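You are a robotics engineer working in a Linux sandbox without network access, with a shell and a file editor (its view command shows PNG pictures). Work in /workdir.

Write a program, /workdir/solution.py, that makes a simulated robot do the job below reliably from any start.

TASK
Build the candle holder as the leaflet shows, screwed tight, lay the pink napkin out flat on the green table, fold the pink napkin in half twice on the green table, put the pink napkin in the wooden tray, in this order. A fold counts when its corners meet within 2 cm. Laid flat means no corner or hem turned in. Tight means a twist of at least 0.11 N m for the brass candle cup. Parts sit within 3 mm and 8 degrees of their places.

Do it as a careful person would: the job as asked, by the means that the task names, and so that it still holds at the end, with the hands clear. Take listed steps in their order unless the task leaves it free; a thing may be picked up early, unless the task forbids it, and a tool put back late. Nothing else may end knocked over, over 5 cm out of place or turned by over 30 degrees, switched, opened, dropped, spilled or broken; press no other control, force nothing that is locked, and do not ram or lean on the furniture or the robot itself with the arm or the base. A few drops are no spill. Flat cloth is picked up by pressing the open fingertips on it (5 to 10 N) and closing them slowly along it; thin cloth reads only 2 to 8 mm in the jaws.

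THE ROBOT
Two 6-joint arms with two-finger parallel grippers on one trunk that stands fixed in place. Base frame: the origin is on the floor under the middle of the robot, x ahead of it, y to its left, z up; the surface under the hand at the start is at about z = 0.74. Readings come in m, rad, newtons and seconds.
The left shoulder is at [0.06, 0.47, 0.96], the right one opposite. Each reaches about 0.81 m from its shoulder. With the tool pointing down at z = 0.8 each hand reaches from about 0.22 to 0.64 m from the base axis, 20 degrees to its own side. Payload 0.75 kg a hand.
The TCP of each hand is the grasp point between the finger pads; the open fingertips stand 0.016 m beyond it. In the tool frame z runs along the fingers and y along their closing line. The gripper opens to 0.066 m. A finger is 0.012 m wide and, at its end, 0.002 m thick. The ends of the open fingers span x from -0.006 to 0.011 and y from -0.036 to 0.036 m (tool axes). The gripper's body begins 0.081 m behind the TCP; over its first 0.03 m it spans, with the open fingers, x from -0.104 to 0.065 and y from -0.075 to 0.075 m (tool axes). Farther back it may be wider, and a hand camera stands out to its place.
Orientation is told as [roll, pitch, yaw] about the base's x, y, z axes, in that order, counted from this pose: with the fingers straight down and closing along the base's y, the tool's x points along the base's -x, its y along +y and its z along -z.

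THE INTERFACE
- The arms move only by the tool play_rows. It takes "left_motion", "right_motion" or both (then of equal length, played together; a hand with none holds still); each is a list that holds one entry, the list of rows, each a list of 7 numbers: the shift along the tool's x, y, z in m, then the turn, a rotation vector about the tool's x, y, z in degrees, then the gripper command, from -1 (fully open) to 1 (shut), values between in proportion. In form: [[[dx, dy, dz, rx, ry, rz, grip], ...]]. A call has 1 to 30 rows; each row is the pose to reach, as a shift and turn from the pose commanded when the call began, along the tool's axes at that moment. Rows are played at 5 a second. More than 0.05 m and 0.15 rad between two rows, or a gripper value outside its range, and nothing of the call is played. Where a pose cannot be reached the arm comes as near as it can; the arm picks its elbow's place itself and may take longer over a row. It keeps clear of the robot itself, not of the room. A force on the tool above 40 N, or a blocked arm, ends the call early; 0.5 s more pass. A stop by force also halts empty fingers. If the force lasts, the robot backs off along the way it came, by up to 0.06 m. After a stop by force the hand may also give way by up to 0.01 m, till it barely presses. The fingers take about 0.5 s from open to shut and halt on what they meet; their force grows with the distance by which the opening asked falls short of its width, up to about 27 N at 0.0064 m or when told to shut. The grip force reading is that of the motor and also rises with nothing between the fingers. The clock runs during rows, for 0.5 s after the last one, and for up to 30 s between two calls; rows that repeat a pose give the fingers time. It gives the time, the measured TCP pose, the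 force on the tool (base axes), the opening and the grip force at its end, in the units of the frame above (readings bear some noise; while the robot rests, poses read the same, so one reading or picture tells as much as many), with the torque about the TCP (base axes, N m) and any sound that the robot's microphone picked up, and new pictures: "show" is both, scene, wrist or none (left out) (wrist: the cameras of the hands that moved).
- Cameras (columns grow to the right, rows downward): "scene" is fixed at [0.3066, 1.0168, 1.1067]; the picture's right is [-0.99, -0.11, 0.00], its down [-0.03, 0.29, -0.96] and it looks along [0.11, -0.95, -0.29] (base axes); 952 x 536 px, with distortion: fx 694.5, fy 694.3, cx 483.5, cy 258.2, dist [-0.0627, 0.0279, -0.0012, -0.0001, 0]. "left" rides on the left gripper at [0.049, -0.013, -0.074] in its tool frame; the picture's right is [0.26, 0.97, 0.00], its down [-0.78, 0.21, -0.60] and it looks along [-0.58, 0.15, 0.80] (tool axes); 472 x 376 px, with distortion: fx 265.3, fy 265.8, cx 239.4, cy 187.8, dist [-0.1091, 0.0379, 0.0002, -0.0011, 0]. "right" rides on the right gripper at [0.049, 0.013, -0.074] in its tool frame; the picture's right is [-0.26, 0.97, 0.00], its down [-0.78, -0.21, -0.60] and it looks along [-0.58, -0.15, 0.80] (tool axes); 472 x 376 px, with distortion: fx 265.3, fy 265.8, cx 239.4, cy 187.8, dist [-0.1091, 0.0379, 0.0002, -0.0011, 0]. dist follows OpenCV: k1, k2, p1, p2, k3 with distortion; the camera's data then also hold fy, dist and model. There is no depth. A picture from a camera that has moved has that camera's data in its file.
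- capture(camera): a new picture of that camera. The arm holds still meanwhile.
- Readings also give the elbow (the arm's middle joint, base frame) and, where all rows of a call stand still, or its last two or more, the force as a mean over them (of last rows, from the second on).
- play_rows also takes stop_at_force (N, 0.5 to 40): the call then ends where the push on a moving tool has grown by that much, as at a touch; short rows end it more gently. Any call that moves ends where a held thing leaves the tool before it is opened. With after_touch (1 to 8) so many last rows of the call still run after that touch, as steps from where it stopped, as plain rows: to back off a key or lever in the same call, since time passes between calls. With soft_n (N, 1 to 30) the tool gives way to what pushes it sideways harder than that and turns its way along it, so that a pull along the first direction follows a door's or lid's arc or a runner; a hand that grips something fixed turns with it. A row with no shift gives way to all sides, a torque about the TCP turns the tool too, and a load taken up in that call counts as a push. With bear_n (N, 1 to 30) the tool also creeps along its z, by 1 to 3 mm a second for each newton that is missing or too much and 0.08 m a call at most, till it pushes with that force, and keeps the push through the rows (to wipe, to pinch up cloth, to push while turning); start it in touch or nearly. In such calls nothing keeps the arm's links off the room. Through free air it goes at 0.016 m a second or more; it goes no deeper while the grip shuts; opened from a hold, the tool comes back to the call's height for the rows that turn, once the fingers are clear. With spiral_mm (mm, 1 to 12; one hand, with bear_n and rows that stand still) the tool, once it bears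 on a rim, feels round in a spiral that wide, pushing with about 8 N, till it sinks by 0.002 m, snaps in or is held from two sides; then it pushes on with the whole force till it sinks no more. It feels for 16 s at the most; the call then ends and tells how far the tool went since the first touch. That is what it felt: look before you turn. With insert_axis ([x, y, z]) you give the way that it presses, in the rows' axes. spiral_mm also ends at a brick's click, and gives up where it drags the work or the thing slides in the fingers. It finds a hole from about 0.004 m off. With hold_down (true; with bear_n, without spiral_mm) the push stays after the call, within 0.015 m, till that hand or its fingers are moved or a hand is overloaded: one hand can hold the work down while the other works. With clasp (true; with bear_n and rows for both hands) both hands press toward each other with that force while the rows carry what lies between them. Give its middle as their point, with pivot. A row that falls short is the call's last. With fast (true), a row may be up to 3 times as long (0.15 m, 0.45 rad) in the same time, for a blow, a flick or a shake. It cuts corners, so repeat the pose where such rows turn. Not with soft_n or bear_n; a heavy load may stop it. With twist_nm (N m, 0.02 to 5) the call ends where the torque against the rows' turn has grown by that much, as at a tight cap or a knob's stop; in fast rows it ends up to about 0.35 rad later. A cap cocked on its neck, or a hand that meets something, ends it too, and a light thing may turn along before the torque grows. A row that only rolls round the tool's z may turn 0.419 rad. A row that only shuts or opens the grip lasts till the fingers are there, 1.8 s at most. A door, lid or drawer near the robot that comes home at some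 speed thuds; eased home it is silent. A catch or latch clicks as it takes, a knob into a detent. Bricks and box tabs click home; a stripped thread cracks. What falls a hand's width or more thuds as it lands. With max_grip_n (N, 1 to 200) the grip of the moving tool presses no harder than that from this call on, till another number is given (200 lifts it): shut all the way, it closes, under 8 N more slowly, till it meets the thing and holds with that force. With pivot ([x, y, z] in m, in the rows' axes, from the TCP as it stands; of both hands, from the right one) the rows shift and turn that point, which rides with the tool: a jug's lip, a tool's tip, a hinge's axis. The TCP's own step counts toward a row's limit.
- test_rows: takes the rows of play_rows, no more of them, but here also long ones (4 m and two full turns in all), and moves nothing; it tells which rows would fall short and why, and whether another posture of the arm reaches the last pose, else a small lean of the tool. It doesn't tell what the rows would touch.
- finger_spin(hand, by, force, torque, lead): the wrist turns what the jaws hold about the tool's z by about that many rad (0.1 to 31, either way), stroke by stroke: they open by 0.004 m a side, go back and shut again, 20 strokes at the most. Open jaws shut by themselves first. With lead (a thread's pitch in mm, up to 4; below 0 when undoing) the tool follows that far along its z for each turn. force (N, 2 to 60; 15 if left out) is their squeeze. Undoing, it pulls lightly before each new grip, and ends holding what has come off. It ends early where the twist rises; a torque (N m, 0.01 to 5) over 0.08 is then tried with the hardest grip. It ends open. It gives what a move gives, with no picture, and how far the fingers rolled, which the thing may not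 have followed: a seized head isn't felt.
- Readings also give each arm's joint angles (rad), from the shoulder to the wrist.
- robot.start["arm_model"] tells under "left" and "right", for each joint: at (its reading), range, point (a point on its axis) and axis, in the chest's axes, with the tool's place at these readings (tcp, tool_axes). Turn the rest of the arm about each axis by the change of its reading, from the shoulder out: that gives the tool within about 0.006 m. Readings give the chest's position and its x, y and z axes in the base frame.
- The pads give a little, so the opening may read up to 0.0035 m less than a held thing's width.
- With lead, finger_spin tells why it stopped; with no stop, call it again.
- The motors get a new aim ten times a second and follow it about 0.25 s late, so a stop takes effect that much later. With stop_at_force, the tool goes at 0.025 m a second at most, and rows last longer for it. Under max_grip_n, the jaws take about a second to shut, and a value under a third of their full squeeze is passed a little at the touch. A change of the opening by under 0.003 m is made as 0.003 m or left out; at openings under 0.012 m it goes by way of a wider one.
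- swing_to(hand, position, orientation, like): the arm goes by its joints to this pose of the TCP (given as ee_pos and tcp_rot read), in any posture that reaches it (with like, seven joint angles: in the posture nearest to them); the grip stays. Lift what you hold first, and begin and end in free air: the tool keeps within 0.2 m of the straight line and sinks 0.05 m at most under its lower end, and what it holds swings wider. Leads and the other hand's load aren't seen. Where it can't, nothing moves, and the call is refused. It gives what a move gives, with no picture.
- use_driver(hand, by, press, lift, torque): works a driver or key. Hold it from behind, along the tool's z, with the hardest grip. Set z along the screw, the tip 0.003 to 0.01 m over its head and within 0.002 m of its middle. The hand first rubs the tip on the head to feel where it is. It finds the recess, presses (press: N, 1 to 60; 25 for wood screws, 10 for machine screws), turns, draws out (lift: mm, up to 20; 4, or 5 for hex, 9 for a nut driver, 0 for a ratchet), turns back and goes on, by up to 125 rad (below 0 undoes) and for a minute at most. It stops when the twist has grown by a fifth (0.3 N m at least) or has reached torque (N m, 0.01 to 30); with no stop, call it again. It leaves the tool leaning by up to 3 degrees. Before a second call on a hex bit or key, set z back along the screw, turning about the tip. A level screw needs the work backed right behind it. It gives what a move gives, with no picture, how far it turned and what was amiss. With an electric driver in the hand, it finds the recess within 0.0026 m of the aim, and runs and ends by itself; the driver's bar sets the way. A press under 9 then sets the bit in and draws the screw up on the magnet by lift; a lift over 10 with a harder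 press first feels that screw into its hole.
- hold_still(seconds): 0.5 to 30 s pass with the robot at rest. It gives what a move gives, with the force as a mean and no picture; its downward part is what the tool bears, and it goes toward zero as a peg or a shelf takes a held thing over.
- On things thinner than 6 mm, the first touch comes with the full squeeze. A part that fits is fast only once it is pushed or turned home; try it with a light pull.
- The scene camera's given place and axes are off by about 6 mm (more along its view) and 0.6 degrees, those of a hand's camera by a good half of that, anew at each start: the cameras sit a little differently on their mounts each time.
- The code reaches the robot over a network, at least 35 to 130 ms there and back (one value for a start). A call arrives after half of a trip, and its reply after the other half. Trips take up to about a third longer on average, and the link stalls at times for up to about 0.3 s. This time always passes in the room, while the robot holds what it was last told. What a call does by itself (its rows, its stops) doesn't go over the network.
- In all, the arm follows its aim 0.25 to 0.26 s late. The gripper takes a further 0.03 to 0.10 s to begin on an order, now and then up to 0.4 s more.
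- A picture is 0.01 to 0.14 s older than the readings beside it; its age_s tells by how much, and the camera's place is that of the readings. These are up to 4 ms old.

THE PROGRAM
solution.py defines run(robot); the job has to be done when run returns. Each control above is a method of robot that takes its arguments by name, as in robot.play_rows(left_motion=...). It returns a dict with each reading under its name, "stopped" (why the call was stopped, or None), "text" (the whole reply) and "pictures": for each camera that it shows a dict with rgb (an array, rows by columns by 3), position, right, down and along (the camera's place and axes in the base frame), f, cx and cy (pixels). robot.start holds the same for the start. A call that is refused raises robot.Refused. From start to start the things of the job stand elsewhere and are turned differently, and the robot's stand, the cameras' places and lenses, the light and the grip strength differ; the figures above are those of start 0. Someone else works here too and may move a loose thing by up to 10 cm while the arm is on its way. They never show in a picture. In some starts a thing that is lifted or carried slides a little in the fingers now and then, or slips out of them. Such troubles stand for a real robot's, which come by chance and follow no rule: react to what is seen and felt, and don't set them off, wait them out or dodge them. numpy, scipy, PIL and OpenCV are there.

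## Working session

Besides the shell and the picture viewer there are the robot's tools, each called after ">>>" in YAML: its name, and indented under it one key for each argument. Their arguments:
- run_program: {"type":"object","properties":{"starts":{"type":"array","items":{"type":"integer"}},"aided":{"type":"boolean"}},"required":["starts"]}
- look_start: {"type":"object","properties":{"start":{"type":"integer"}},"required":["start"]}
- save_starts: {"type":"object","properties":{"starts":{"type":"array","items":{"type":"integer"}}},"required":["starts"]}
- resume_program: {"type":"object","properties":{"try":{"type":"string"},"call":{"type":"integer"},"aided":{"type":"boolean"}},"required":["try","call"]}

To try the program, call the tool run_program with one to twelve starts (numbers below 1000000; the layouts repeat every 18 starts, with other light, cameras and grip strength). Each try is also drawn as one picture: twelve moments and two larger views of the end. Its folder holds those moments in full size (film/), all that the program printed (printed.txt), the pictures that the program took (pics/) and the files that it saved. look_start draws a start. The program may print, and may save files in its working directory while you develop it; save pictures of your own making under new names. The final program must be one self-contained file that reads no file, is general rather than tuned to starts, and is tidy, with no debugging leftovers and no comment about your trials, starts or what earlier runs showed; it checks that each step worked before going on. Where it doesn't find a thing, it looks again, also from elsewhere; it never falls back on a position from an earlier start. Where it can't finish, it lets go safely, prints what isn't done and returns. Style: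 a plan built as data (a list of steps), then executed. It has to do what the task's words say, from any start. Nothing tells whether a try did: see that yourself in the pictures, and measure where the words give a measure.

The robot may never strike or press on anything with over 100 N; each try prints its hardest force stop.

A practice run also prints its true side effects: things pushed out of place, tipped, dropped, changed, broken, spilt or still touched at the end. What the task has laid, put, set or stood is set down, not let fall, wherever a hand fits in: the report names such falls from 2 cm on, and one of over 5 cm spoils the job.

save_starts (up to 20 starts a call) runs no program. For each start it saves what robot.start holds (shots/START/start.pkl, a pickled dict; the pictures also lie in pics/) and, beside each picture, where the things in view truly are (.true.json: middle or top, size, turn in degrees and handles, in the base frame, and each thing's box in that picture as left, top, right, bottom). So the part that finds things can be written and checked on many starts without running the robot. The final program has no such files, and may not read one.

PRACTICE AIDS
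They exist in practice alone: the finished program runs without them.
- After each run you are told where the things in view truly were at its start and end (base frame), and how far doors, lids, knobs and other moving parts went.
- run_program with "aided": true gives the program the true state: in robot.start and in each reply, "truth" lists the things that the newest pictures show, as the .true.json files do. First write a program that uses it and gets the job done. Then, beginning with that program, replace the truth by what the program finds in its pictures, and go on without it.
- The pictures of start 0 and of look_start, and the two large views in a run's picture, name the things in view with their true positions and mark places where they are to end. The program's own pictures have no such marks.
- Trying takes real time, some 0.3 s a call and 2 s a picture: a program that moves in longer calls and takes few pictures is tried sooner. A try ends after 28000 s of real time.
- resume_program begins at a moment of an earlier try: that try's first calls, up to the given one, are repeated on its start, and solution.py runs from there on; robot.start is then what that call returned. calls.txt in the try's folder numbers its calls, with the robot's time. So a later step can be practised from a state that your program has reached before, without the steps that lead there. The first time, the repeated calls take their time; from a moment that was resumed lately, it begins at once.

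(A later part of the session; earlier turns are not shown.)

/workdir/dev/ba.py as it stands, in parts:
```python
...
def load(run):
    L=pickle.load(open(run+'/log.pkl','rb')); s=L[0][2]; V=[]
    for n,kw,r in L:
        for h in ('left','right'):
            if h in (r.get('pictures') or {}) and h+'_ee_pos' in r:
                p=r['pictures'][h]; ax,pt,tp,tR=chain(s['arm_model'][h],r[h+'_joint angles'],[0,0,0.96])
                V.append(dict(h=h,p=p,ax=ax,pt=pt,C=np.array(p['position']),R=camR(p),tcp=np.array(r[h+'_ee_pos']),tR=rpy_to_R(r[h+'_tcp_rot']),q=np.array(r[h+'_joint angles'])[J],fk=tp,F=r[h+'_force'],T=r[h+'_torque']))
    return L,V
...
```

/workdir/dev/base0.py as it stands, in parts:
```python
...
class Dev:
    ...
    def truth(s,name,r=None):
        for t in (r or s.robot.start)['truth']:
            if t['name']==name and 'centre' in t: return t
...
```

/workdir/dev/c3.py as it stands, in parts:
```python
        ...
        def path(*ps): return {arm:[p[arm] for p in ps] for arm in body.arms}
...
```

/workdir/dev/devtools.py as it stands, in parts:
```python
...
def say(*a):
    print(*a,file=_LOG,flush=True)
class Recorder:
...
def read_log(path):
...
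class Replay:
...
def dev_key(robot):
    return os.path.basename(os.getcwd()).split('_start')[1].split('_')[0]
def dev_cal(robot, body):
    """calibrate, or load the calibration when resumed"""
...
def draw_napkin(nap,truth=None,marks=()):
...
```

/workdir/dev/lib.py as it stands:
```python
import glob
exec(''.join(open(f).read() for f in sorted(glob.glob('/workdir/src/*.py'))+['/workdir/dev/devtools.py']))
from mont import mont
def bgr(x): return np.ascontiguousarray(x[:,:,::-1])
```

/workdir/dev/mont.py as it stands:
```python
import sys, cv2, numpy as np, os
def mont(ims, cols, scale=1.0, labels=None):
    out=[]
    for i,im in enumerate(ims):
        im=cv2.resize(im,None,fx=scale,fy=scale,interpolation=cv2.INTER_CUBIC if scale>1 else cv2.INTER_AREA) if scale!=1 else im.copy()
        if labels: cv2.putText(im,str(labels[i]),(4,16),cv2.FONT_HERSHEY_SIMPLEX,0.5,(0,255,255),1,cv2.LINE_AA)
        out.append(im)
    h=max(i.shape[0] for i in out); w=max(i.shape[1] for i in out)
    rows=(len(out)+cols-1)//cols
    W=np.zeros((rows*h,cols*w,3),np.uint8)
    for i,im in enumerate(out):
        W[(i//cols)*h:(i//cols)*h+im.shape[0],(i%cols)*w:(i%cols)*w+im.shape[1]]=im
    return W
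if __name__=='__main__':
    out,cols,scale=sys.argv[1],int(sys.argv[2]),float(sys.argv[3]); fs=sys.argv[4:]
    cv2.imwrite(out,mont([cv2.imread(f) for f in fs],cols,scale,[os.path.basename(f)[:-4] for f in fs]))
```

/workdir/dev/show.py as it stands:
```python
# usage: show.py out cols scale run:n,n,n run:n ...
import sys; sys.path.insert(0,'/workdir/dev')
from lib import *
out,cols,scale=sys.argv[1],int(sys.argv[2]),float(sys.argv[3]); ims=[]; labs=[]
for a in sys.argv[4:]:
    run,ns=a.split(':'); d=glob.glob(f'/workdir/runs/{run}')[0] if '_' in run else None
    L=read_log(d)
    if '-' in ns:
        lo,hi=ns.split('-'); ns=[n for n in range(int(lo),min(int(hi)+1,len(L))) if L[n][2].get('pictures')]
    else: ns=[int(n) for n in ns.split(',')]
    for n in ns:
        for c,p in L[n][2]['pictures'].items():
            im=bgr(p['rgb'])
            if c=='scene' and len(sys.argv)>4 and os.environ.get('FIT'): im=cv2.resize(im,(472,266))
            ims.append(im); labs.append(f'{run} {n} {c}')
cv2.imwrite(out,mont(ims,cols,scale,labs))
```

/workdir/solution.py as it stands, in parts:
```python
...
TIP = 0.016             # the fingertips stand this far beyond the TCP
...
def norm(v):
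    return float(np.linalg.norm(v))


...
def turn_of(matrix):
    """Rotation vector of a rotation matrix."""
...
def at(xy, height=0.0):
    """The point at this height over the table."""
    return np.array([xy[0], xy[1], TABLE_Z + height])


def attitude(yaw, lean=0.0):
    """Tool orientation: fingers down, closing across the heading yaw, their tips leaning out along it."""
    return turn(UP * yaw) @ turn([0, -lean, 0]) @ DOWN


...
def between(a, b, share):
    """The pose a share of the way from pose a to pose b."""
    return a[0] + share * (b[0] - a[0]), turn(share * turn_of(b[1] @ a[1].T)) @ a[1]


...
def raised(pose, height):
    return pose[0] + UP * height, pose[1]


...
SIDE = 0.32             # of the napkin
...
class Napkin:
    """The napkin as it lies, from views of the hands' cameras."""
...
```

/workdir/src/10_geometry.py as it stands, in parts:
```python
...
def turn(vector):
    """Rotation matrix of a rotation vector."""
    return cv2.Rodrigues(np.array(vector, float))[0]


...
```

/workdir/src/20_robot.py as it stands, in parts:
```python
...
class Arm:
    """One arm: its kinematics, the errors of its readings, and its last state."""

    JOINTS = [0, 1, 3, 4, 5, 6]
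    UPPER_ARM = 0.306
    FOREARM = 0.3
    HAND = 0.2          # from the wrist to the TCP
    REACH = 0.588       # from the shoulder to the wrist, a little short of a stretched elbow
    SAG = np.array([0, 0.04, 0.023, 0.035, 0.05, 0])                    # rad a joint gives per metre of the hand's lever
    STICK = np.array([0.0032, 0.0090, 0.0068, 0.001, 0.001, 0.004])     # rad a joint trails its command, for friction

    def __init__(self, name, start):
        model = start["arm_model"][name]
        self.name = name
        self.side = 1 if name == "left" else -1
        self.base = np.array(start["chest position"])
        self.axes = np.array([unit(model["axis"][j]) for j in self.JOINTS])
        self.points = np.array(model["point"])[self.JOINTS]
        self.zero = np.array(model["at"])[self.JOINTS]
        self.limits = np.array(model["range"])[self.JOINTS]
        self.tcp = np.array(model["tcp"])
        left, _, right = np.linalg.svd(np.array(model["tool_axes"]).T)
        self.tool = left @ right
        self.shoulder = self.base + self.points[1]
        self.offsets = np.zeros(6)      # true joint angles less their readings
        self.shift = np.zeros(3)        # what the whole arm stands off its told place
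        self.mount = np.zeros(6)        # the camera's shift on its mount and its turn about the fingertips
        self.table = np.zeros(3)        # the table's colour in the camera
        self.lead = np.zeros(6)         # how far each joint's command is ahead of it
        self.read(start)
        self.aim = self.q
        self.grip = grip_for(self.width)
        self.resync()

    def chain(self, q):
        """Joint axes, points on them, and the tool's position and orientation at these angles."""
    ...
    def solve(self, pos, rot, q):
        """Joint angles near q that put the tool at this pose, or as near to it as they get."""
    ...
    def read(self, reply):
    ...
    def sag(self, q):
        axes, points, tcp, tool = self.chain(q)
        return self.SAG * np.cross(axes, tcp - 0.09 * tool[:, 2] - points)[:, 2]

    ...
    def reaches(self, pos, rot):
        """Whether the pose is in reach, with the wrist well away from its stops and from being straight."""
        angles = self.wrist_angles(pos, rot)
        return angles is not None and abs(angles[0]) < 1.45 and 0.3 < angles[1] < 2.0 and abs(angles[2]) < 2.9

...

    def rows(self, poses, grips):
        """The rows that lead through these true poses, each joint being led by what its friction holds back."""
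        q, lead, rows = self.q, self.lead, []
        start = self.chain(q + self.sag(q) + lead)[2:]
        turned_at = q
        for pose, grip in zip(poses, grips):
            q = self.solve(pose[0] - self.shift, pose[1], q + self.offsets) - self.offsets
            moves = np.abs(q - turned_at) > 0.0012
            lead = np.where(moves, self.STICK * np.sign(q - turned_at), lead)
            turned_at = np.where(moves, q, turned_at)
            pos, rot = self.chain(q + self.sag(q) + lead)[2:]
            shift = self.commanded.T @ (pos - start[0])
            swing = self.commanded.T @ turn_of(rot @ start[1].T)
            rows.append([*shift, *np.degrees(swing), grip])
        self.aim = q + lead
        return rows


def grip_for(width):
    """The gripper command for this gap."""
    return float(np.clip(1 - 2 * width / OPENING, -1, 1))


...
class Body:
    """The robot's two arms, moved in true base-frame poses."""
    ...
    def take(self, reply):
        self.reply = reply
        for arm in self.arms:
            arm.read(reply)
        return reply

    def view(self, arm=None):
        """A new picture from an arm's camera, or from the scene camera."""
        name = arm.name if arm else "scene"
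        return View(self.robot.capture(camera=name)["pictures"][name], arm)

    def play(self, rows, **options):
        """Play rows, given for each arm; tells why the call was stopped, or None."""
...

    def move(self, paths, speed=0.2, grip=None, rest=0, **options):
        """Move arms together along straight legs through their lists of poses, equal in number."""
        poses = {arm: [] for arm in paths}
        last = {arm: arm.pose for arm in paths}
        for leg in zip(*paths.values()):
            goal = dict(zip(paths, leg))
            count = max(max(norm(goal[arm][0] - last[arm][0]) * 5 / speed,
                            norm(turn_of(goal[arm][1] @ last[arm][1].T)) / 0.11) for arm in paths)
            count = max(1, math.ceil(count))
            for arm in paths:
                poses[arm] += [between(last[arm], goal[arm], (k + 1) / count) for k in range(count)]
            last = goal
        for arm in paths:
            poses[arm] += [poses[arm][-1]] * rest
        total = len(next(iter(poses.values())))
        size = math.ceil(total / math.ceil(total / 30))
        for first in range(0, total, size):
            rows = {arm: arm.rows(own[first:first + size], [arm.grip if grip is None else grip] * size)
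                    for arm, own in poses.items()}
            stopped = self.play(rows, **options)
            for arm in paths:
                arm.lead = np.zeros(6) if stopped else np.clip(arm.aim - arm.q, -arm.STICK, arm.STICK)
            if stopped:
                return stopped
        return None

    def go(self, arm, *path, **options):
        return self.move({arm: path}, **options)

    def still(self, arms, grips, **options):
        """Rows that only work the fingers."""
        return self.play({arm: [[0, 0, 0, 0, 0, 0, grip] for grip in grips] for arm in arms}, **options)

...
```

```bash
cd /workdir; for s in 1 2 3 4 6 8 11 13; do echo == $s; grep -E '^(PINCH|W |STRETCH|no )' runs/007_start$s/dev.txt | awk '/^PINCH/{printf "P:%s F%.1f w%s | ",$2,$5,$7} /^W/{printf "W %s %s | ",$2,$3} /^STRETCH/{printf "S %s>%s | ",$2,$3} /^no/{print}'; echo; done; python3 dev/mont.py v/a.png 6 0.5 $(for s in 1 2 3 4 8 11 6 13; do ls runs/007_start$s/nap*.png; done)
```

```text
== 1
P:left F10.0 w0.0018 | W 0.0018  | P:right F8.6 w0.0021 | W 0.0018 0.0021 | W 0.0018 0.0021 | S 0.27>0.2615 | S 0.285>0.267 | S 0.295>0.2718 | P:left F9.8 w0.0063 | W 0.0021  | P:right F9.7 w0.0057 | W 0.0021 0.0021 | W 0.0021 0.0021 | S 0.27>0.2621 | S 0.285>0.276 | S 0.295>0.2805 | 
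== 2
P:right F9.9 w0.0023 | W 0.0023  | P:left F9.8 w0.0044 | W 0.0018 0.0023 | W 0.0018 0.0023 | S 0.27>0.2432 | S 0.285>0.2472 | S 0.295>0.2513 | P:left F9.8 w0.0055 | W 0.0025  | P:right F9.8 w0.0021 | W 0.0028 0.0021 | W 0.0028 0.0021 | S 0.27>0.2595 | S 0.285>0.2668 | S 0.295>0.2728 | 
== 3
P:left F9.5 w0.0019 | W 0.0019  | P:right F9.7 w0.0065 | W 0.0019 0.0019 | W 0.0019 0.0019 | S 0.27>0.2607 | S 0.285>0.2662 | S 0.295>0.27 | P:left F9.4 w0.0022 | W 0.0022  | P:right F9.1 w0.0015 | W 0.0022 0.0015 | W 0.0022 0.0015 | S 0.27>0.2645 | S 0.285>0.2734 | S 0.295>0.2793 | S 0.305>0.2826 | S 0.315>0.2858 | 
== 4
P:right F10.0 w0.0046 | W 0.002  | P:left F9.9 w0.0052 | W 0.002 0.002 | W 0.002 0.002 | S 0.27>0.2637 | S 0.285>0.273 | S 0.295>0.2901 | P:left F9.9 w0.0041 | W 0.002  | P:right F10.0 w0.0064 | W 0.002 0.0018 | W 0.002 0.0018 | S 0.27>0.2632 | S 0.285>0.2732 | S 0.295>0.288 | 
== 6
P:left F6.8 w0.0 | W 0.0  | P:right F9.5 w0.0055 | W 0.0 0.002 | W 0.0 0.002 | S 0.27>0.2648 | S 0.285>0.275 | S 0.295>0.2889 | no pair

== 8
P:right F10.0 w0.0038 | W 0.0018  | P:left F9.5 w0.0077 | W 0.0018 0.0018 | W 0.0018 0.0018 | S 0.27>0.2634 | S 0.285>0.2744 | S 0.295>0.2807 | P:right F10.3 w0.0038 | W 0.0018  | P:left F9.3 w0.0018 | W 0.0018 0.0018 | W 0.0018 0.0018 | S 0.27>0.2616 | S 0.285>0.2681 | S 0.295>0.273 | 
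== 11
P:right F9.7 w0.0065 | W 0.0027  | P:left F10.0 w0.0057 | W 0.0019 0.0027 | W 0.0019 0.0027 | S 0.27>0.2645 | S 0.285>0.2725 | S 0.295>0.288 | P:left F9.7 w0.0019 | W 0.0019  | P:right F10.3 w0.0061 | W 0.0019 0.0019 | W 0.0019 0.0019 | S 0.27>0.2644 | S 0.285>0.2743 | S 0.295>0.2906 | 
== 13
P:left F9.6 w0.0018 | W 0.0016  | P:right F8.8 w0.0 | W 0.0016 0.0 | W 0.0016 0.0 | S 0.27>0.2636 | S 0.285>0.274 | S 0.295>0.2894 | no pair
```

View /workdir/v/a.png

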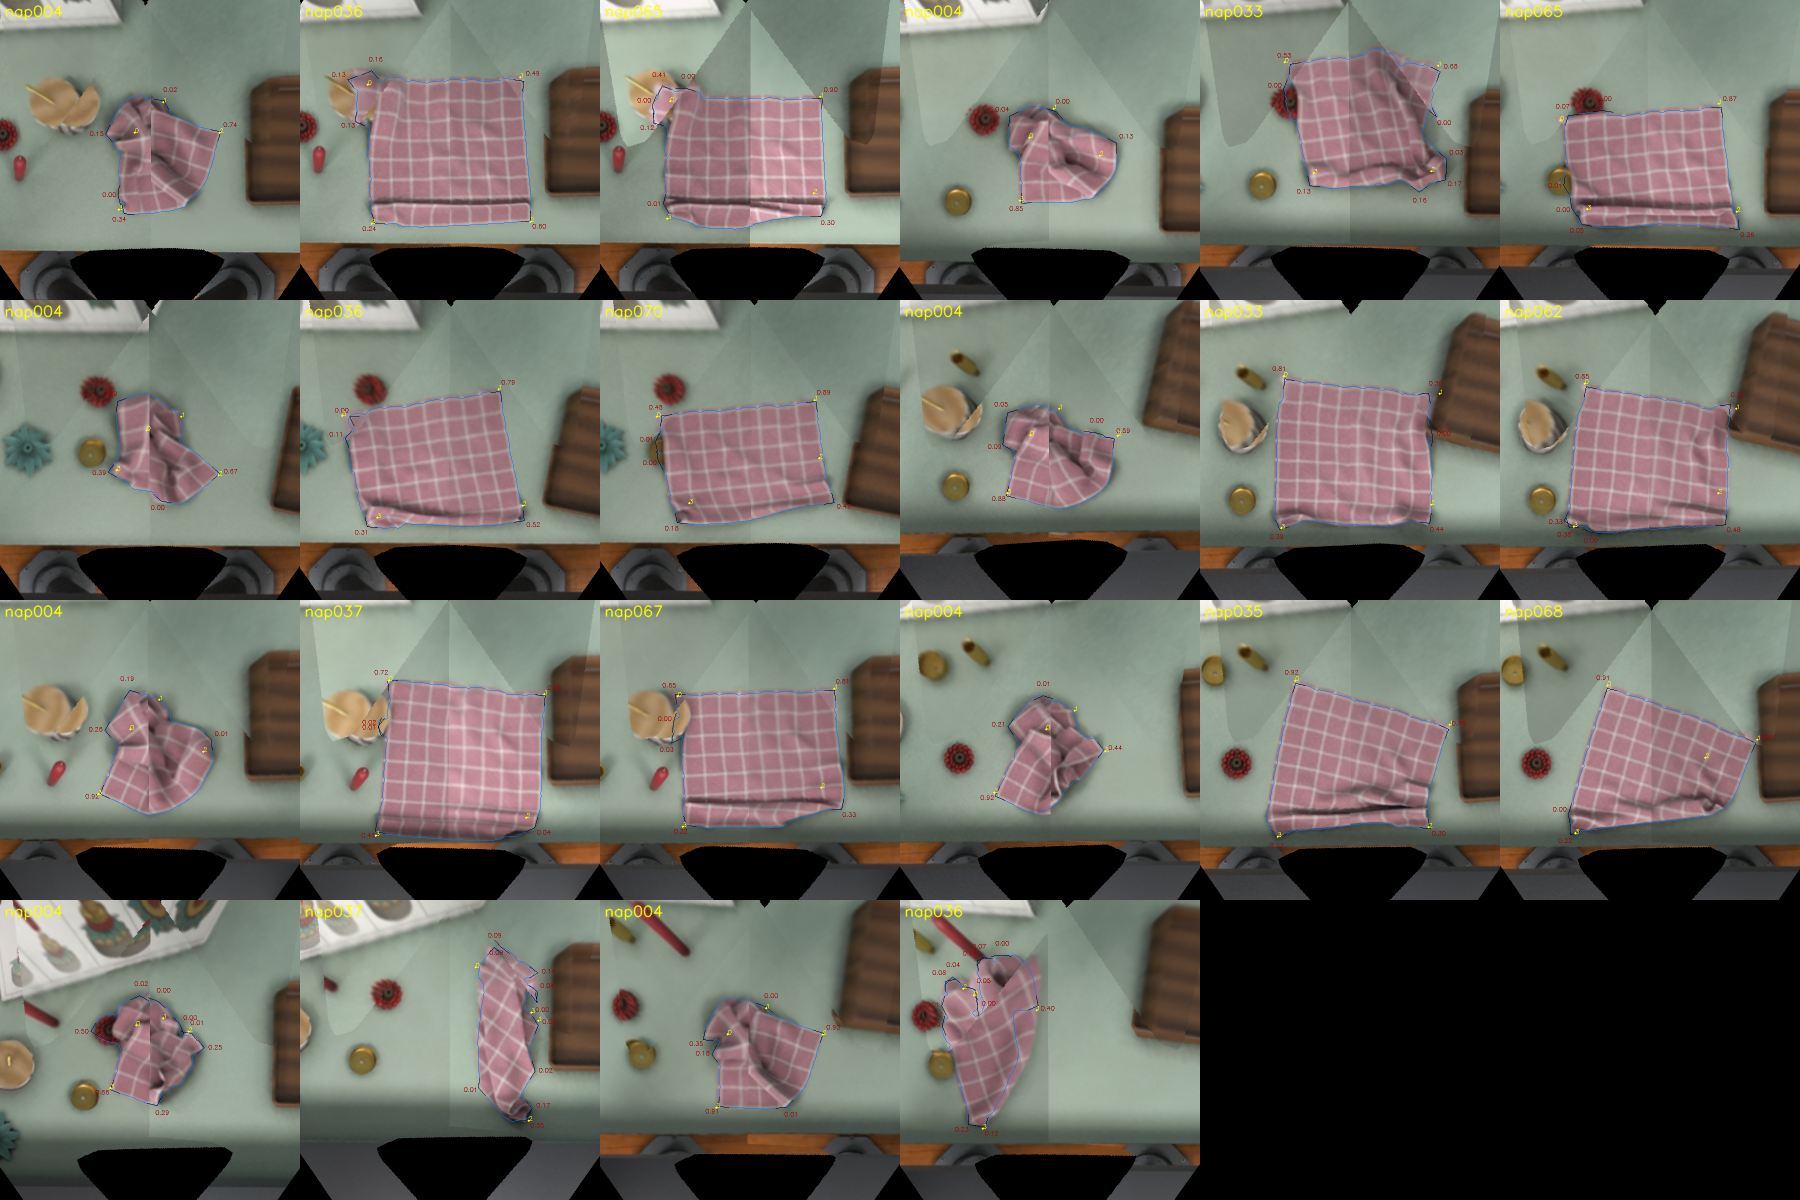

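```bash
cd /workdir && grep -vE '^(LOOK|W )' runs/007_start1/dev.txt | sed -n 1,52p | cut -c1-210; python3 dev/show.py v/a.png 2 0.9 007_start1:5-34
```

```text
  [1] capture scene
  [2] t=3.2 rt=5 play_rows  l:12 [0.3089, 0.2255, 1.0174] F[-2.1, 0.0, 2.0] Tz0.15 w0.066 r:12 [0.3123, -0.2553, 1.0171] F[6.5, 6.5, 1.1] Tz-0.11 w0.066 
  [3] capture left
  [4] capture right
PAIR [0.3431 0.0327] 0.34090905618885087 [ 0.507  -0.1597] 0.7394518282940052 arc 0.3
PLAN left [0, 1] 0 0 0.2
  [5] t=6.7 rt=11 play_rows  r:10 [0.3022, -0.4197, 1.0082] F[5.4, 1.5, 2.1] Tz0.12 w0.066 
  [6] t=9.3 rt=15 play_rows  l:10 [0.3803, 0.0173, 0.7859] F[0.8, -0.3, 2.9] Tz0.11 w0.06 
  [7] t=10.3 rt=17 play_rows  l:2 [0.379, 0.0182, 0.759] F[-1.6, 2.8, 4.3] Tz0.05 w0.06 
  [8] t=11.4 rt=20 play_rows  l:1 [0.3784, 0.0179, 0.758] F[-7.2, 10.4, 2.7] Tz0.07 w0.06 
  [9] t=12.2 rt=24 play_rows  l:1 [0.3776, 0.0173, 0.7582] F[5.7, -8.3, -2.4] Tz0.07 w0.06 
  [10] t=13.4 rt=30 play_rows {'bear_n': 7, 'insert_axis': [0.010841428877069285, 0.000151739861177959, 0.999941218469825]} l:3 [0.3796, 0.0149, 0.7572] F[2.6, -3.8, 1.5] Tz0.05 w0.06 
  [11] t=21.4 rt=62 play_rows {'bear_n': 7, 'insert_axis': [0.010841428877069285, 0.000151739861177959, 0.999941218469825]} l:11 [0.3785, 0.0096, 0.7566] F[-4.8, 6.6, 9.6] Tz0.08 w0.0018 
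PINCH left F 0.09 9.96 w 0.0018 tip [0.3788 0.0028 0.7428] aim [0.3794 0.0105 0.741 ] None
  [12] capture left
  [13] t=22.9 rt=71 play_rows  l:4 [0.3746, 0.0281, 0.7572] F[7.6, -9.8, -2.1] Tz-0.1 w0.0018 
  [14] t=26.1 rt=86 play_rows  r:13 [0.5003, -0.1133, 0.7876] F[2.3, 0.8, 2.4] Tz0.09 w0.06 
  [15] t=27.1 rt=90 play_rows  r:2 [0.4976, -0.115, 0.7575] F[-8.2, -6.3, 4.2] Tz0.07 w0.06 
  [16] t=27.9 rt=95 play_rows  r:1 [0.5005, -0.1125, 0.7596] F[-0.5, -0.9, -1.3] Tz-0.02 w0.06 
  [17] t=29.1 rt=100 play_rows {'bear_n': 7, 'insert_axis': [0.04320451278238951, -0.037394611137360055, 0.9983661718693815]} r:3 [0.5028, -0.1103, 0.7598] F[-9.9, -8.3, 2.6] Tz0.04 w0.06 
  [18] t=32.7 rt=118 play_rows {'bear_n': 7, 'insert_axis': [0.04320451278238951, -0.037394611137360055, 0.9983661718693815]} r:11 [0.508, -0.1071, 0.757] F[4.5, 2.5, 10.8] Tz0.09 w0.0021 
PINCH right F 1.29 8.63 w 0.0021 tip [ 0.5099 -0.1119  0.743 ] aim [ 0.5016 -0.1186  0.741 ] None
  [19] capture right
  [20] t=34.0 rt=129 play_rows  l:3 [0.3717, 0.0295, 0.8012] F[0.3, -0.5, -4.9] Tz0.1 w0.0018 r:3 [0.501, -0.1128, 0.7819] F[7.6, 4.7, -4.4] Tz0.04 w0.0021 
  [21] t=37.2 rt=147 play_rows  l:13 [0.4257, 0.1121, 1.0532] F[0.2, -1.4, -4.9] Tz0.11 w0.0018 r:13 [0.4241, -0.1443, 1.054] F[8.9, 6.4, 2.9] Tz0.05 w0.0021 
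  [22] capture scene
  [23] t=38.6 rt=154 play_rows  l:3 [0.4255, 0.1181, 1.0614] F[-10.2, 10.0, -5.7] Tz-0.13 w0.0018 r:3 [0.4243, -0.1491, 1.0573] F[-8.5, -6.0, -5.6] Tz0.14 w0.0021 
STRETCH 0.27 0.2615 [-10.2  10.   -5.7] [-8.5 -6.  -5.6] 0.0018 0.0021
  [24] t=39.6 rt=158 play_rows  l:2 [0.4234, 0.1204, 1.0543] F[12.2, -13.6, 5.0] Tz0.11 w0.0018 r:2 [0.4234, -0.152, 1.0537] F[9.6, 11.9, 4.3] Tz-0.1 w0.0021 
STRETCH 0.285 0.267 [ 12.2 -13.6   5. ] [ 9.6 11.9  4.3] 0.0018 0.0021
  [25] t=40.6 rt=162 play_rows  l:2 [0.4178, 0.1232, 1.0532] F[11.4, -15.4, 3.2] Tz-0.06 w0.0018 r:2 [0.4193, -0.1542, 1.0535] F[10.8, 15.2, 3.2] Tz-0.07 w0.0021 
STRETCH 0.295 0.2718 [ 11.4 -15.4   3.2] [10.8 15.2  3.2] 0.0018 0.0021
  [26] capture scene
[[0.411, 0.133, 0.764], [0.435, -0.154, 0.781], [0.397, -0.161, 1.014], [0.4, 0.141, 1.03]]
  [27] t=43.3 rt=174 play_rows  l:10 [0.6334, 0.126, 1.0515] F[-16.9, 4.2, -3.9] Tz0.02 w0.0018 r:10 [0.6346, -0.1571, 1.0545] F[-16.6, -3.6, -6.0] Tz-0.1 w0.0021 
  [28] capture scene
  [29] t=48.7 rt=202 play_rows  l:23 [0.3378, 0.1257, 0.77] F[-3.0, -4.2, 3.2] Tz-0.12 w0.0018 r:23 [0.3388, -0.1548, 0.7716] F[-3.5, 4.3, 2.3] Tz0.03 w0.0021 
  [30] capture scene
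  [31] t=51.2 rt=218 play_rows {'bear_n': 4, 'insert_axis': [-0.018216300384130614, -0.0191836292168558, 0.9996500161408421]} l:8 [0.3437, 0.1389, 0.7572] F[-3.8, 3.2, 10.6] Tz-0.08 w0.06 
  [32] t=53.6 rt=228 play_rows {'bear_n': 4, 'insert_axis': [-0.0042540021760211575, -0.055043255126582036, 0.9984749088137157]} r:8 [0.3446, -0.1697, 0.7578] F[-2.5, -2.1, 7.7] Tz0.07 w0.06 
  [33] t=55.0 rt=233 play_rows  l:3 [0.3409, 0.1426, 0.8288] F[0.0, -0.6, -4.1] Tz0.09 w0.06 r:3 [0.3424, -0.1734, 0.8326] F[-0.9, 0.9, -5.1] Tz-0.1 w0.06 
  [34] t=61.0 rt=241 play_rows  l:27 [0.2956, 0.2263, 1.0199] F[0.1, -0.1, -3.9] Tz-0.09 w0.066 r:27 [0.2987, -0.2582, 1.0198] F[0.8, 0.0, -5.2] Tz-0.16 w0.066 
  [35] capture left
  [36] capture right
PAIR [0.3084 0.1303] 0.2436228975145167 [ 0.3117 -0.1821] 0.5979134719239471 arc 0.314
PLAN left [0, 0] 0 0 0.0
  [37] t=64.6 rt=248 play_rows  r:10 [0.3057, -0.416, 1.0142] F[6.0, 1.7, 3.3] Tz0.08 w0.066 
  [38] t=66.8 rt=251 play_rows  l:8 [0.3468, 0.1169, 0.7874] F[1.4, -0.7, 3.1] Tz0.0 w0.06 
  [39] t=67.8 rt=254 play_rows  l:2 [0.3426, 0.116, 0.7603] F[-0.3, 0.2, 3.1] Tz0.12 w0.06 
  [40] t=69.0 rt=258 play_rows {'bear_n': 7, 'insert_axis': [-0.007424827945256033, 0.009957952277368615, 0.9999228525823508]} l:3 [0.3426, 0.1153, 0.7563] F[-4.2, 5.5, 13.3] Tz0.14 w0.0597 
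  [41] t=76.8 rt=298 play_rows {'bear_n': 7, 'insert_axis': [-0.007424827945256033, 0.009957952277368615, 0.9999228525823508]} l:11 [0.3429, 0.1136, 0.7566] F[-2.8, 3.4, 8.8] Tz0.1 w0.0063 
PINCH left F 7.53 9.85 w 0.0063 tip [0.3444 0.1071 0.7424] aim [0.3449 0.1085 0.741 ] None
```

View /workdir/v/a.png

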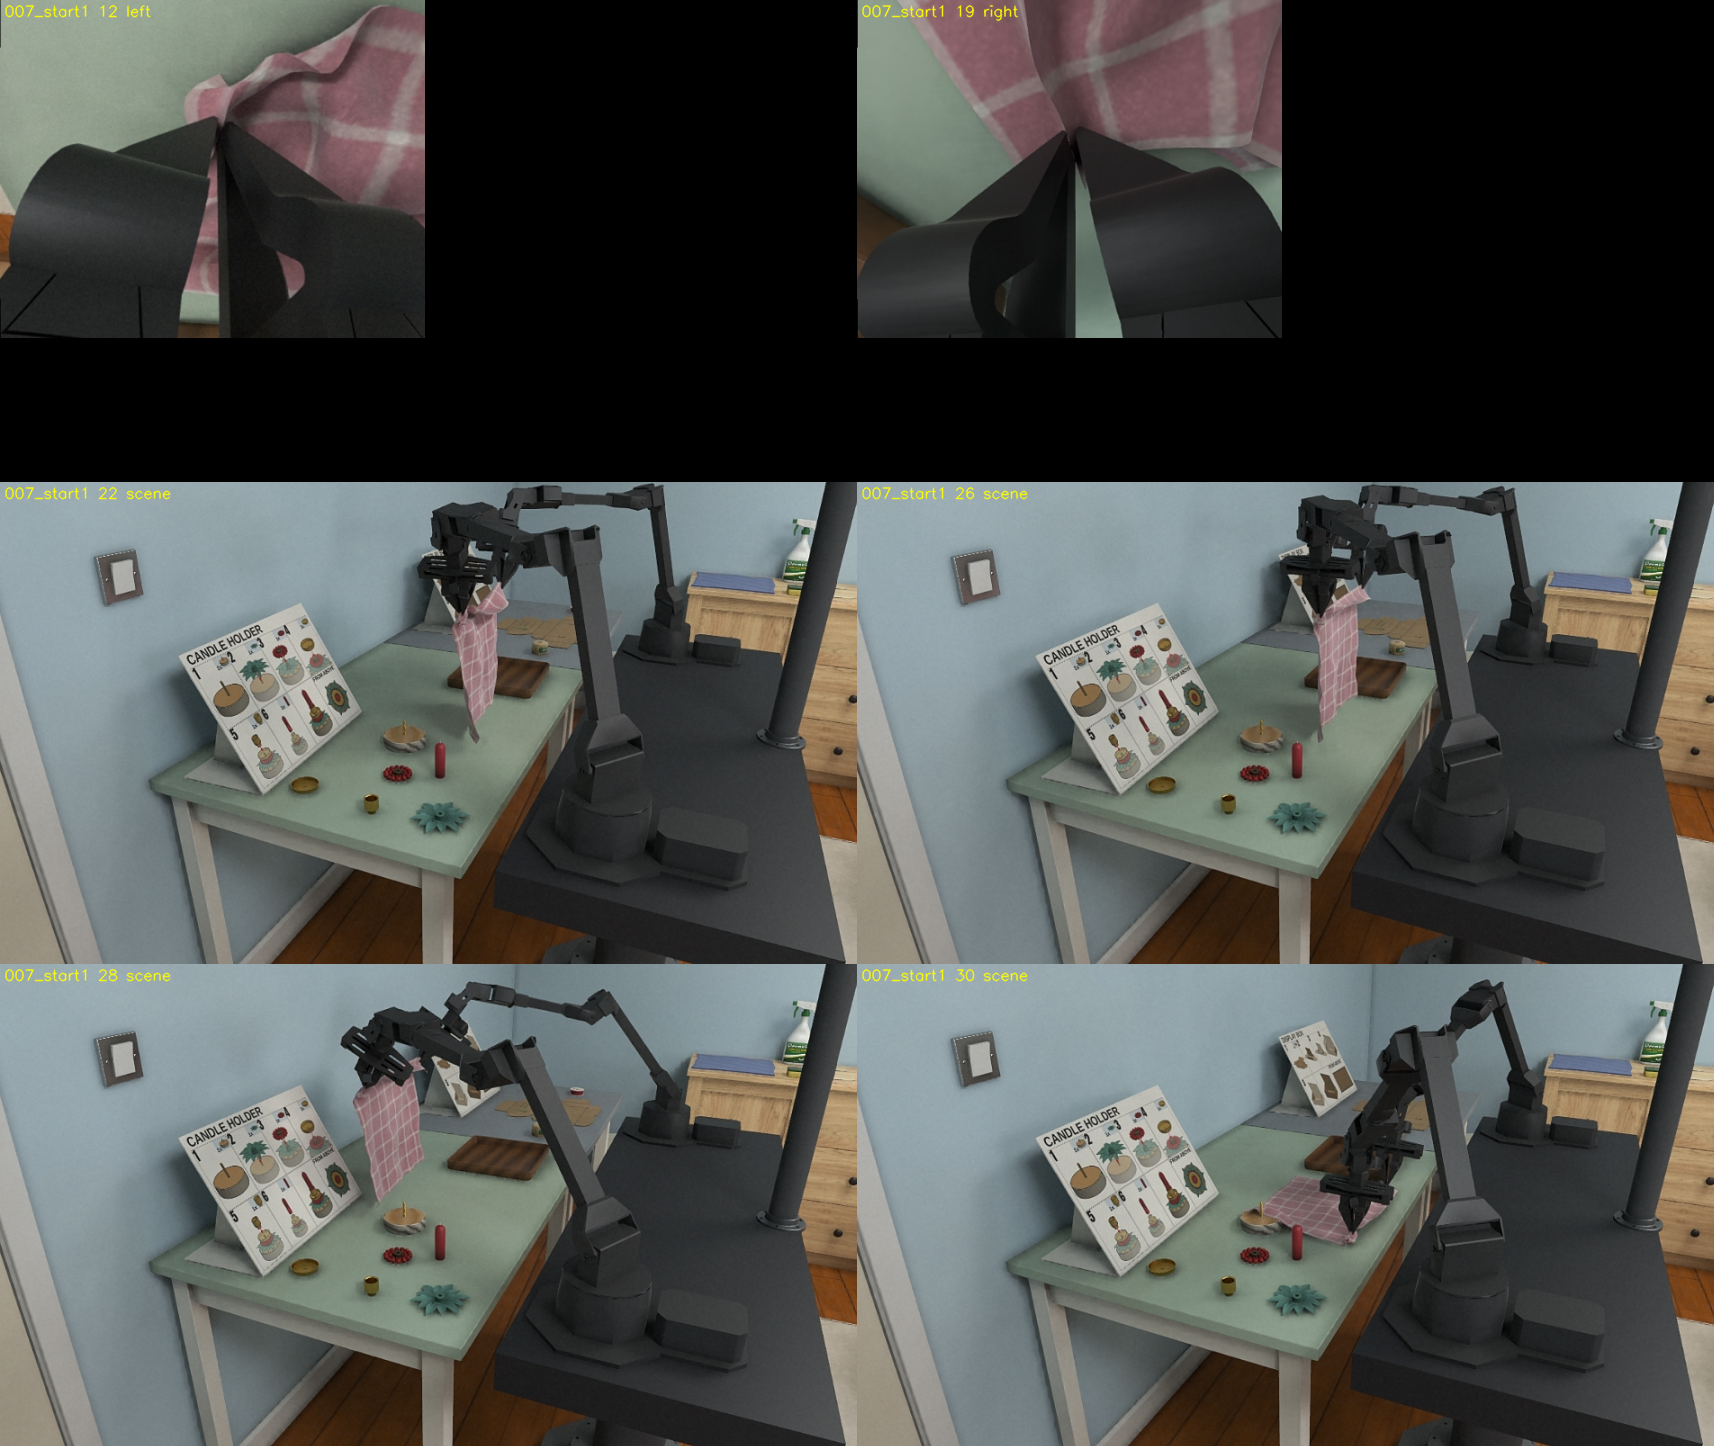

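```bash
cd /workdir && cat > dev/t13.py <<'E'
import sys; sys.path.insert(0,'/workdir/dev')
from lib import *
X=[];T=[];S=[]
for d in sorted(glob.glob('/workdir/runs/00[4567]_start*')):
    L=read_log(d); b=Body(Replay(L[0][2])); cmd={a:a.chain(a.q+a.sag(a.q))[2:] for a in b.arms}; dead=set(); xs={a:[] for a in b.arms}
    for name,kw,r in L[1:]:
        if name!='play_rows': continue
        b.take(r)
        for a in b.arms:
            m=kw.get(a.name+'_motion')
            if not m: continue
            if 'bear_n' in kw or r['stopped']: dead.add(a)
            if a in dead: continue
            m=np.array(m[0][-1]); cmd[a]=(cmd[a][0]+cmd[a][1]@m[:3],cmd[a][1]@turn(np.radians(m[3:6])))
            qc=a.solve(*cmd[a],a.q); ax,pt,tcp,tool=a.chain(a.q)
            tau=np.cross(ax,tcp-pt)@a.force+ax@a.torque
            X.append(a.q-qc+a.sag(a.q)); T.append(tau); S.append(a.sag(a.q))
X=np.array(X);T=np.array(T);S=np.array(S); print(X.shape)
for j in range(6):
    A=np.c_[T[:,j],S[:,j],np.ones(len(T))]; c=np.linalg.lstsq(A,X[:,j],rcond=None)[0]
    print(j,'give',c,'K',1/c[0],'res',(A@c-X[:,j]).std(),'x std',X[:,j].std(),'tau pct',np.percentile(np.abs(T[:,j]),[50,75,90]))
E
python3 dev/t13.py; python3 -c "import mujoco" 2>&1 | tail -1
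```

```text
(306, 6)
0 give [0.0134 0.     0.0008] K 74.48835481689683 res 0.005056719465575625 x std 0.006958915096970713 tau pct [0.2042 0.3205 0.504 ]
1 give [0.0034 0.9487 0.0141] K 295.4104953375306 res 0.010254757879609834 x std 0.012483136542225666 tau pct [0.5933 1.0363 1.6314]
2 give [0.003  0.3549 0.0032] K 335.2640146921803 res 0.005997894884202345 x std 0.009673980642860779 tau pct [2.5156 3.0892 3.4279]
3 give [ 0.0041 -4.911  -0.0006] K 245.79385475415964 res 0.003103846449755677 x std 0.0033543710458660407 tau pct [0.1079 0.1793 0.2488]
4 give [ 0.0001 -0.6254 -0.0007] K 9252.705925979692 res 0.004813477876764477 x std 0.004846877359466917 tau pct [1.4633 1.9862 2.3921]
5 give [0.057  0.     0.0009] K 17.542083021586606 res 0.004672392058603371 x std 0.007364976465065507 tau pct [0.0897 0.1184 0.135 ]
```

```bash
cd /workdir && cat > dev/t13.py <<'E'
import sys; sys.path.insert(0,'/workdir/dev')
from lib import *
D=[]
for d in sorted(glob.glob('/workdir/runs/00[4567]_start*')):
    L=read_log(d); b=Body(Replay(L[0][2])); cmd={a:a.chain(a.q+a.sag(a.q))[2:] for a in b.arms}; dead=set(); last={}
    for name,kw,r in L[1:]:
        if name!='play_rows': continue
        b.take(r)
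        for a in b.arms:
            m=kw.get(a.name+'_motion')
            if not m: continue
            if 'bear_n' in kw or r['stopped']: dead.add(a)
            if a in dead: continue
            m=np.array(m[0][-1]); cmd[a]=(cmd[a][0]+cmd[a][1]@m[:3],cmd[a][1]@turn(np.radians(m[3:6])))
            qc=a.solve(*cmd[a],a.q); ax,pt,tcp,tool=a.chain(a.q)
            now=np.array([a.q-qc,np.cross(ax,tcp-pt)@a.force,ax@a.torque,np.cross(ax,tcp-0.2*tool[:,2]-pt)@a.force,a.sag(a.q)])
            if a in last: D.append(now-last[a])
            last[a]=now
D=np.array(D); print(D.shape)
for j in range(6):
  for cols in ([1,4],[3,4],[1,2,4],[1,2,3,4]):
    A=D[:,cols,j]; c=np.linalg.lstsq(A,D[:,0,j],rcond=None)[0]
    print(j,cols,c,'res %.4f of %.4f'%((A@c-D[:,0,j]).std(),D[:,0,j].std()))
E
python3 dev/t13.py
```

```text
(258, 5, 6)
0 [1, 4] [0.0074 0.    ] res 0.0065 of 0.0073
0 [3, 4] [0.011 0.   ] res 0.0060 of 0.0073
0 [1, 2, 4] [0.0087 0.012  0.    ] res 0.0063 of 0.0073
0 [1, 2, 3, 4] [-0.0015  0.0112  0.0138  0.    ] res 0.0058 of 0.0073
1 [1, 4] [0.0008 0.1314] res 0.0108 of 0.0108
1 [3, 4] [ 0.0064 -0.7355] res 0.0050 of 0.0108
1 [1, 2, 4] [0.001  0.0074 0.1387] res 0.0107 of 0.0108
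1 [1, 2, 3, 4] [-0.0002 -0.0038  0.0065 -0.7561] res 0.0049 of 0.0108
2 [1, 4] [ 0.0029 -0.9727] res 0.0067 of 0.0113
2 [3, 4] [ 0.007  -0.6856] res 0.0064 of 0.0113
2 [1, 2, 4] [0.0029 0.0093 0.1046] res 0.0065 of 0.0113
2 [1, 2, 3, 4] [0.001  0.0084 0.0048 0.0564] res 0.0062 of 0.0113
3 [1, 4] [-0.0027 -7.4881] res 0.0038 of 0.0045
3 [3, 4] [ 0.2885 -7.8214] res 0.0038 of 0.0045
3 [1, 2, 4] [-0.0024  0.0046 -6.8842] res 0.0037 of 0.0045
3 [1, 2, 3, 4] [-0.0041  0.0045 -1.059  -6.9445] res 0.0037 of 0.0045
4 [1, 4] [ 0.0002 -1.9145] res 0.0051 of 0.0055
4 [3, 4] [-0.1954 -1.9437] res 0.0051 of 0.0055
4 [1, 2, 4] [ 0.0002  0.0041 -1.5697] res 0.0051 of 0.0055
4 [1, 2, 3, 4] [-0.0024  0.0046 -2.0392 -1.62  ] res 0.0051 of 0.0055
5 [1, 4] [-3.4624  0.    ] res 0.0094 of 0.0097
5 [3, 4] [3.1875 0.    ] res 0.0094 of 0.0097
5 [1, 2, 4] [-0.1795  0.0562  0.    ] res 0.0063 of 0.0097
5 [1, 2, 3, 4] [-0.1446  0.0558  0.3032  0.    ] res 0.0063 of 0.0097
```

```bash
cd /workdir && python3 - <<'E'
s=open('src/20_robot.py').read()
s=s.replace('''    STICK = np.array''','''    GIVE = np.array([0.011, 0.0060, 0.0045, 0.02, 0.02, 0])             # rad a joint gives per N m
    STICK = np.array''')
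s=s.replace('''        self.read(start)
        self.aim''','''        self.load = np.zeros(6)         # and how much farther, to press the tool down
        self.read(start)
        self.aim''')
a=s.index("    def rows(self"); b=s.index("def grip_for")
s=s[:a]+'''    def rows(self, poses, grips, presses):
        """The rows that lead through these true poses with these downward forces.

        Each joint is led by what its friction holds back and by what it gives under the force.
        """
        q, lead, rows = self.q, self.lead, []
        start = self.chain(q + self.sag(q) + lead + self.load)[2:]
        turned_at = q + self.load
        for pose, grip, press in zip(poses, grips, presses):
            q = self.solve(pose[0] - self.shift, pose[1], q + self.offsets) - self.offsets
            axes, points, tcp, tool = self.chain(q)
            self.load = -press * self.GIVE * np.cross(axes, tcp + TIP * tool[:, 2] - points)[:, 2]
            moves = np.abs(q + self.load - turned_at) > 0.0012
            lead = np.where(moves, self.STICK * np.sign(q + self.load - turned_at), lead)
            turned_at = np.where(moves, q + self.load, turned_at)
            pos, rot = self.chain(q + self.sag(q) + lead + self.load)[2:]
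            shift = self.commanded.T @ (pos - start[0])
            swing = self.commanded.T @ turn_of(rot @ start[1].T)
            rows.append([*shift, *np.degrees(swing), grip])
        self.aim = q + lead
        return rows


'''+s[b:]
a=s.index("    def move(self"); b=s.index("    def go(self")
s=s[:a]+'''    def follow(self, poses, grip=None, press=0.0, **options):
        """Move arms together through their poses, one a row. Grip and press are numbers, or lists by row."""
        total = len(next(iter(poses.values())))
        size = math.ceil(total / math.ceil(total / 30))
        for first in range(0, total, size):
            part = slice(first, first + size)
            rows = {arm: arm.rows(own[part], np.resize(arm.grip if grip is None else grip, total)[part],
                                  np.resize(press, total)[part]) for arm, own in poses.items()}
            stopped = self.play(rows, **options)
            for arm in poses:
                arm.lead = np.zeros(6) if stopped else np.clip(arm.aim - arm.q, -arm.STICK, arm.STICK)
            if stopped:
                return stopped
        return None

    def move(self, paths, speed=0.2, rest=0, **options):
        """Move arms together along straight legs through their lists of poses, equal in number."""
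        poses = {arm: [] for arm in paths}
        last = {arm: arm.pose for arm in paths}
        for leg in zip(*paths.values()):
            goal = dict(zip(paths, leg))
            count = max(max(norm(goal[arm][0] - last[arm][0]) * 5 / speed,
                            norm(turn_of(goal[arm][1] @ last[arm][1].T)) / 0.11) for arm in paths)
            count = max(1, math.ceil(count))
            for arm in paths:
                poses[arm] += [between(last[arm], goal[arm], (k + 1) / count) for k in range(count)]
            last = goal
        return self.follow({arm: own + own[-1:] * rest for arm, own in poses.items()}, **options)

'''+s[b:]
open('src/20_robot.py','w').write(s)
E
cat > dev/cl.py <<'E'
SKIP_CAL=True
def look(body,centre,tag=''):
    body.move({a:[(at((max(centre[0]-0.16,0.22),centre[1]+0.24*a.side),0.28),attitude(-1.2*a.side,-0.15))] for a in body.arms},grip=-1,rest=1)
    views=[body.view(a) for a in body.arms]
    n=Napkin(views,centre); t=body.robot.truth['pink napkin']
    cv2.imwrite(f'nap{body.robot.n:03d}.png',draw_napkin(n,t)); say('LOOK',tag,body.robot.n,round(n.area/SIDE**2,3),t['lies_open'],t['top_z'],t['own_corners'],[round(float(c.score),2) for c in n.corners[:4]])
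    return n
def tips(tip,rot): return tip-TIP*rot[:,2]+0.003*rot[:,0]*-1, rot
def flat_pose(arm,xy,yaw,h=0.001):
    for lean in (0,0.1,-0.1,0.2,-0.2,0.3,-0.3,0.4,-0.4,0.5,-0.5,0.6,-0.6,0.7,0.8):
        p=tips(at(xy,h),attitude(yaw,lean))
        if arm.reaches(*p) and arm.reaches(*raised(p,0.04)): return p
    say('!!! unreachable',arm.name,xy,yaw)
def pinch(body,ps,gap,force=7,step=0.005):
    body.move({a:[raised(p,0.06),raised(p,0.02)] for a,p in ps.items()},grip=grip_for(gap))
    body.move({a:[raised(p,0.006)] for a,p in ps.items()},speed=0.04)
    body.follow({a:[raised(p,0.003),p,p,p,p] for a,p in ps.items()},press=[0,0,force/2,force,force])
    f={a:a.force[2] for a in ps}; t0={a:a.tip for a in ps}
    body.still(ps,[grip_for(x) for x in np.r_[np.arange(gap-step,0.012,-step),0,0]])
    for a,p in ps.items(): aim=p[0]+TIP*p[1][:,2]; say('PINCH',a.name,'F',f[a],a.force[2],'w',a.width,'off',t0[a]-aim,a.tip-aim)
def lift(body,arms,h,**kw): body.move({a:[raised(a.pose,h)] for a in arms},**kw)
def drag(body,ps,shift,force=4,grip=1):
    body.move({a:[raised(p,0.06),raised(p,0.02)] for a,p in ps.items()},grip=grip)
    body.move({a:[raised(p,0.006)] for a,p in ps.items()},speed=0.04)
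    body.follow({a:[raised(p,0.003),p,p,p] for a,p in ps.items()},press=[0,0,force/2,force])
    t0={a:a.tip for a in ps}
    body.move({a:[(p[0]+np.r_[shift[a],0],p[1])] for a,p in ps.items()},speed=0.04,press=force)
    for a,p in ps.items(): say('DRAG',a.name,a.force,a.tip-t0[a],shift[a])
    lift(body,ps,0.06,speed=0.1)
def path(*ps): return {arm:[p[arm] for p in ps] for arm in ps[0]}
def setup(robot):
    robot=Recorder(robot); body=Body(robot); dev_cal(robot,body); body.view()
    t=[t for t in pickle.load(open(f'/workdir/dev/tables.pkl','rb'))][int(dev_key(robot))%18]
    return robot,body,t[0]-0.33,t[1]
def near_corner(n,xy): return min(n.corners,key=lambda c:norm(c.xy-np.array(xy)[:2]))
E
python3 - <<'E'
import json,pickle
T=[]
for s in range(18):
    j=json.load(open(f'/workdir/shots/{s}/pics/000_scene.true.json')); j=j if isinstance(j,list) else j.get('things',j)
    T.append([t for t in j if t['name']=='green table'][0]['top'])
print(T); pickle.dump(T,open('/workdir/dev/tables.pkl','wb'))
E
cat > dev/mk.sh <<'E'
#!/bin/bash
cd /workdir; cat src/*.py dev/devtools.py $(for f in "$@"; do echo dev/$f; done) > solution.py; python3 -m py_compile solution.py && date
E
grep -nE 'STRETCH|capture scene' runs/007_start11/dev.txt | head; sed -n 20,34p runs/007_start11/calls.txt | cut -c1-150; grep PLAN runs/007_start11/dev.txt
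```

```text
[[0.555, -0.05, 0.74], [0.605, 0.0, 0.74], [0.555, 0.05, 0.74], [0.605, -0.05, 0.74], [0.555, 0.05, 0.74], [0.605, 0.05, 0.74], [0.505, -0.05, 0.74], [0.605, 0.05, 0.74], [0.555, -0.1, 0.74], [0.605, -0.05, 0.74], [0.655, -0.05, 0.74], [0.555, 0.0, 0.74], [0.555, 0.1, 0.74], [0.555, 0.1, 0.74], [0.605, 0.05, 0.74], [0.605, 0.05, 0.74], [0.605, -0.05, 0.74], [0.505, 0.0, 0.74]]
1:  [1] capture scene
28:  [21] capture scene
31:STRETCH 0.27 0.2645 [-8.5 10.3 -5.1] [-7.4 -7.2 -3.4] 0.0019 0.0027
33:STRETCH 0.285 0.2725 [ 10.1 -11.7   4. ] [7.6 8.3 3.8] 0.0019 0.0027
35:STRETCH 0.295 0.288 [  9.2 -11.9   4.8] [7.6 9.9 3.1] 0.0019 0.0027
36:  [25] capture scene
39:  [27] capture scene
41:  [29] capture scene
73:  [54] capture scene
76:STRETCH 0.27 0.2644 [-7.9  9.6 -6. ] [-6.3 -7.1 -3.8] 0.0019 0.0019
20 48.9 s play_rows
21 49.0 s capture
22 50.2 s play_rows
23 51.1 s play_rows
24 51.9 s play_rows
25 52.0 s capture
26 54.7 s play_rows
27 54.8 s capture
28 60.1 s play_rows
29 60.2 s capture
30 62.7 s play_rows
31 64.9 s play_rows
32 66.1 s play_rows
33 68.2 s play_rows
34 68.3 s capture
PLAN right [0, 0] 0 0 0.6000000000000001
PLAN left [0, 0] 0 0 0.0
```

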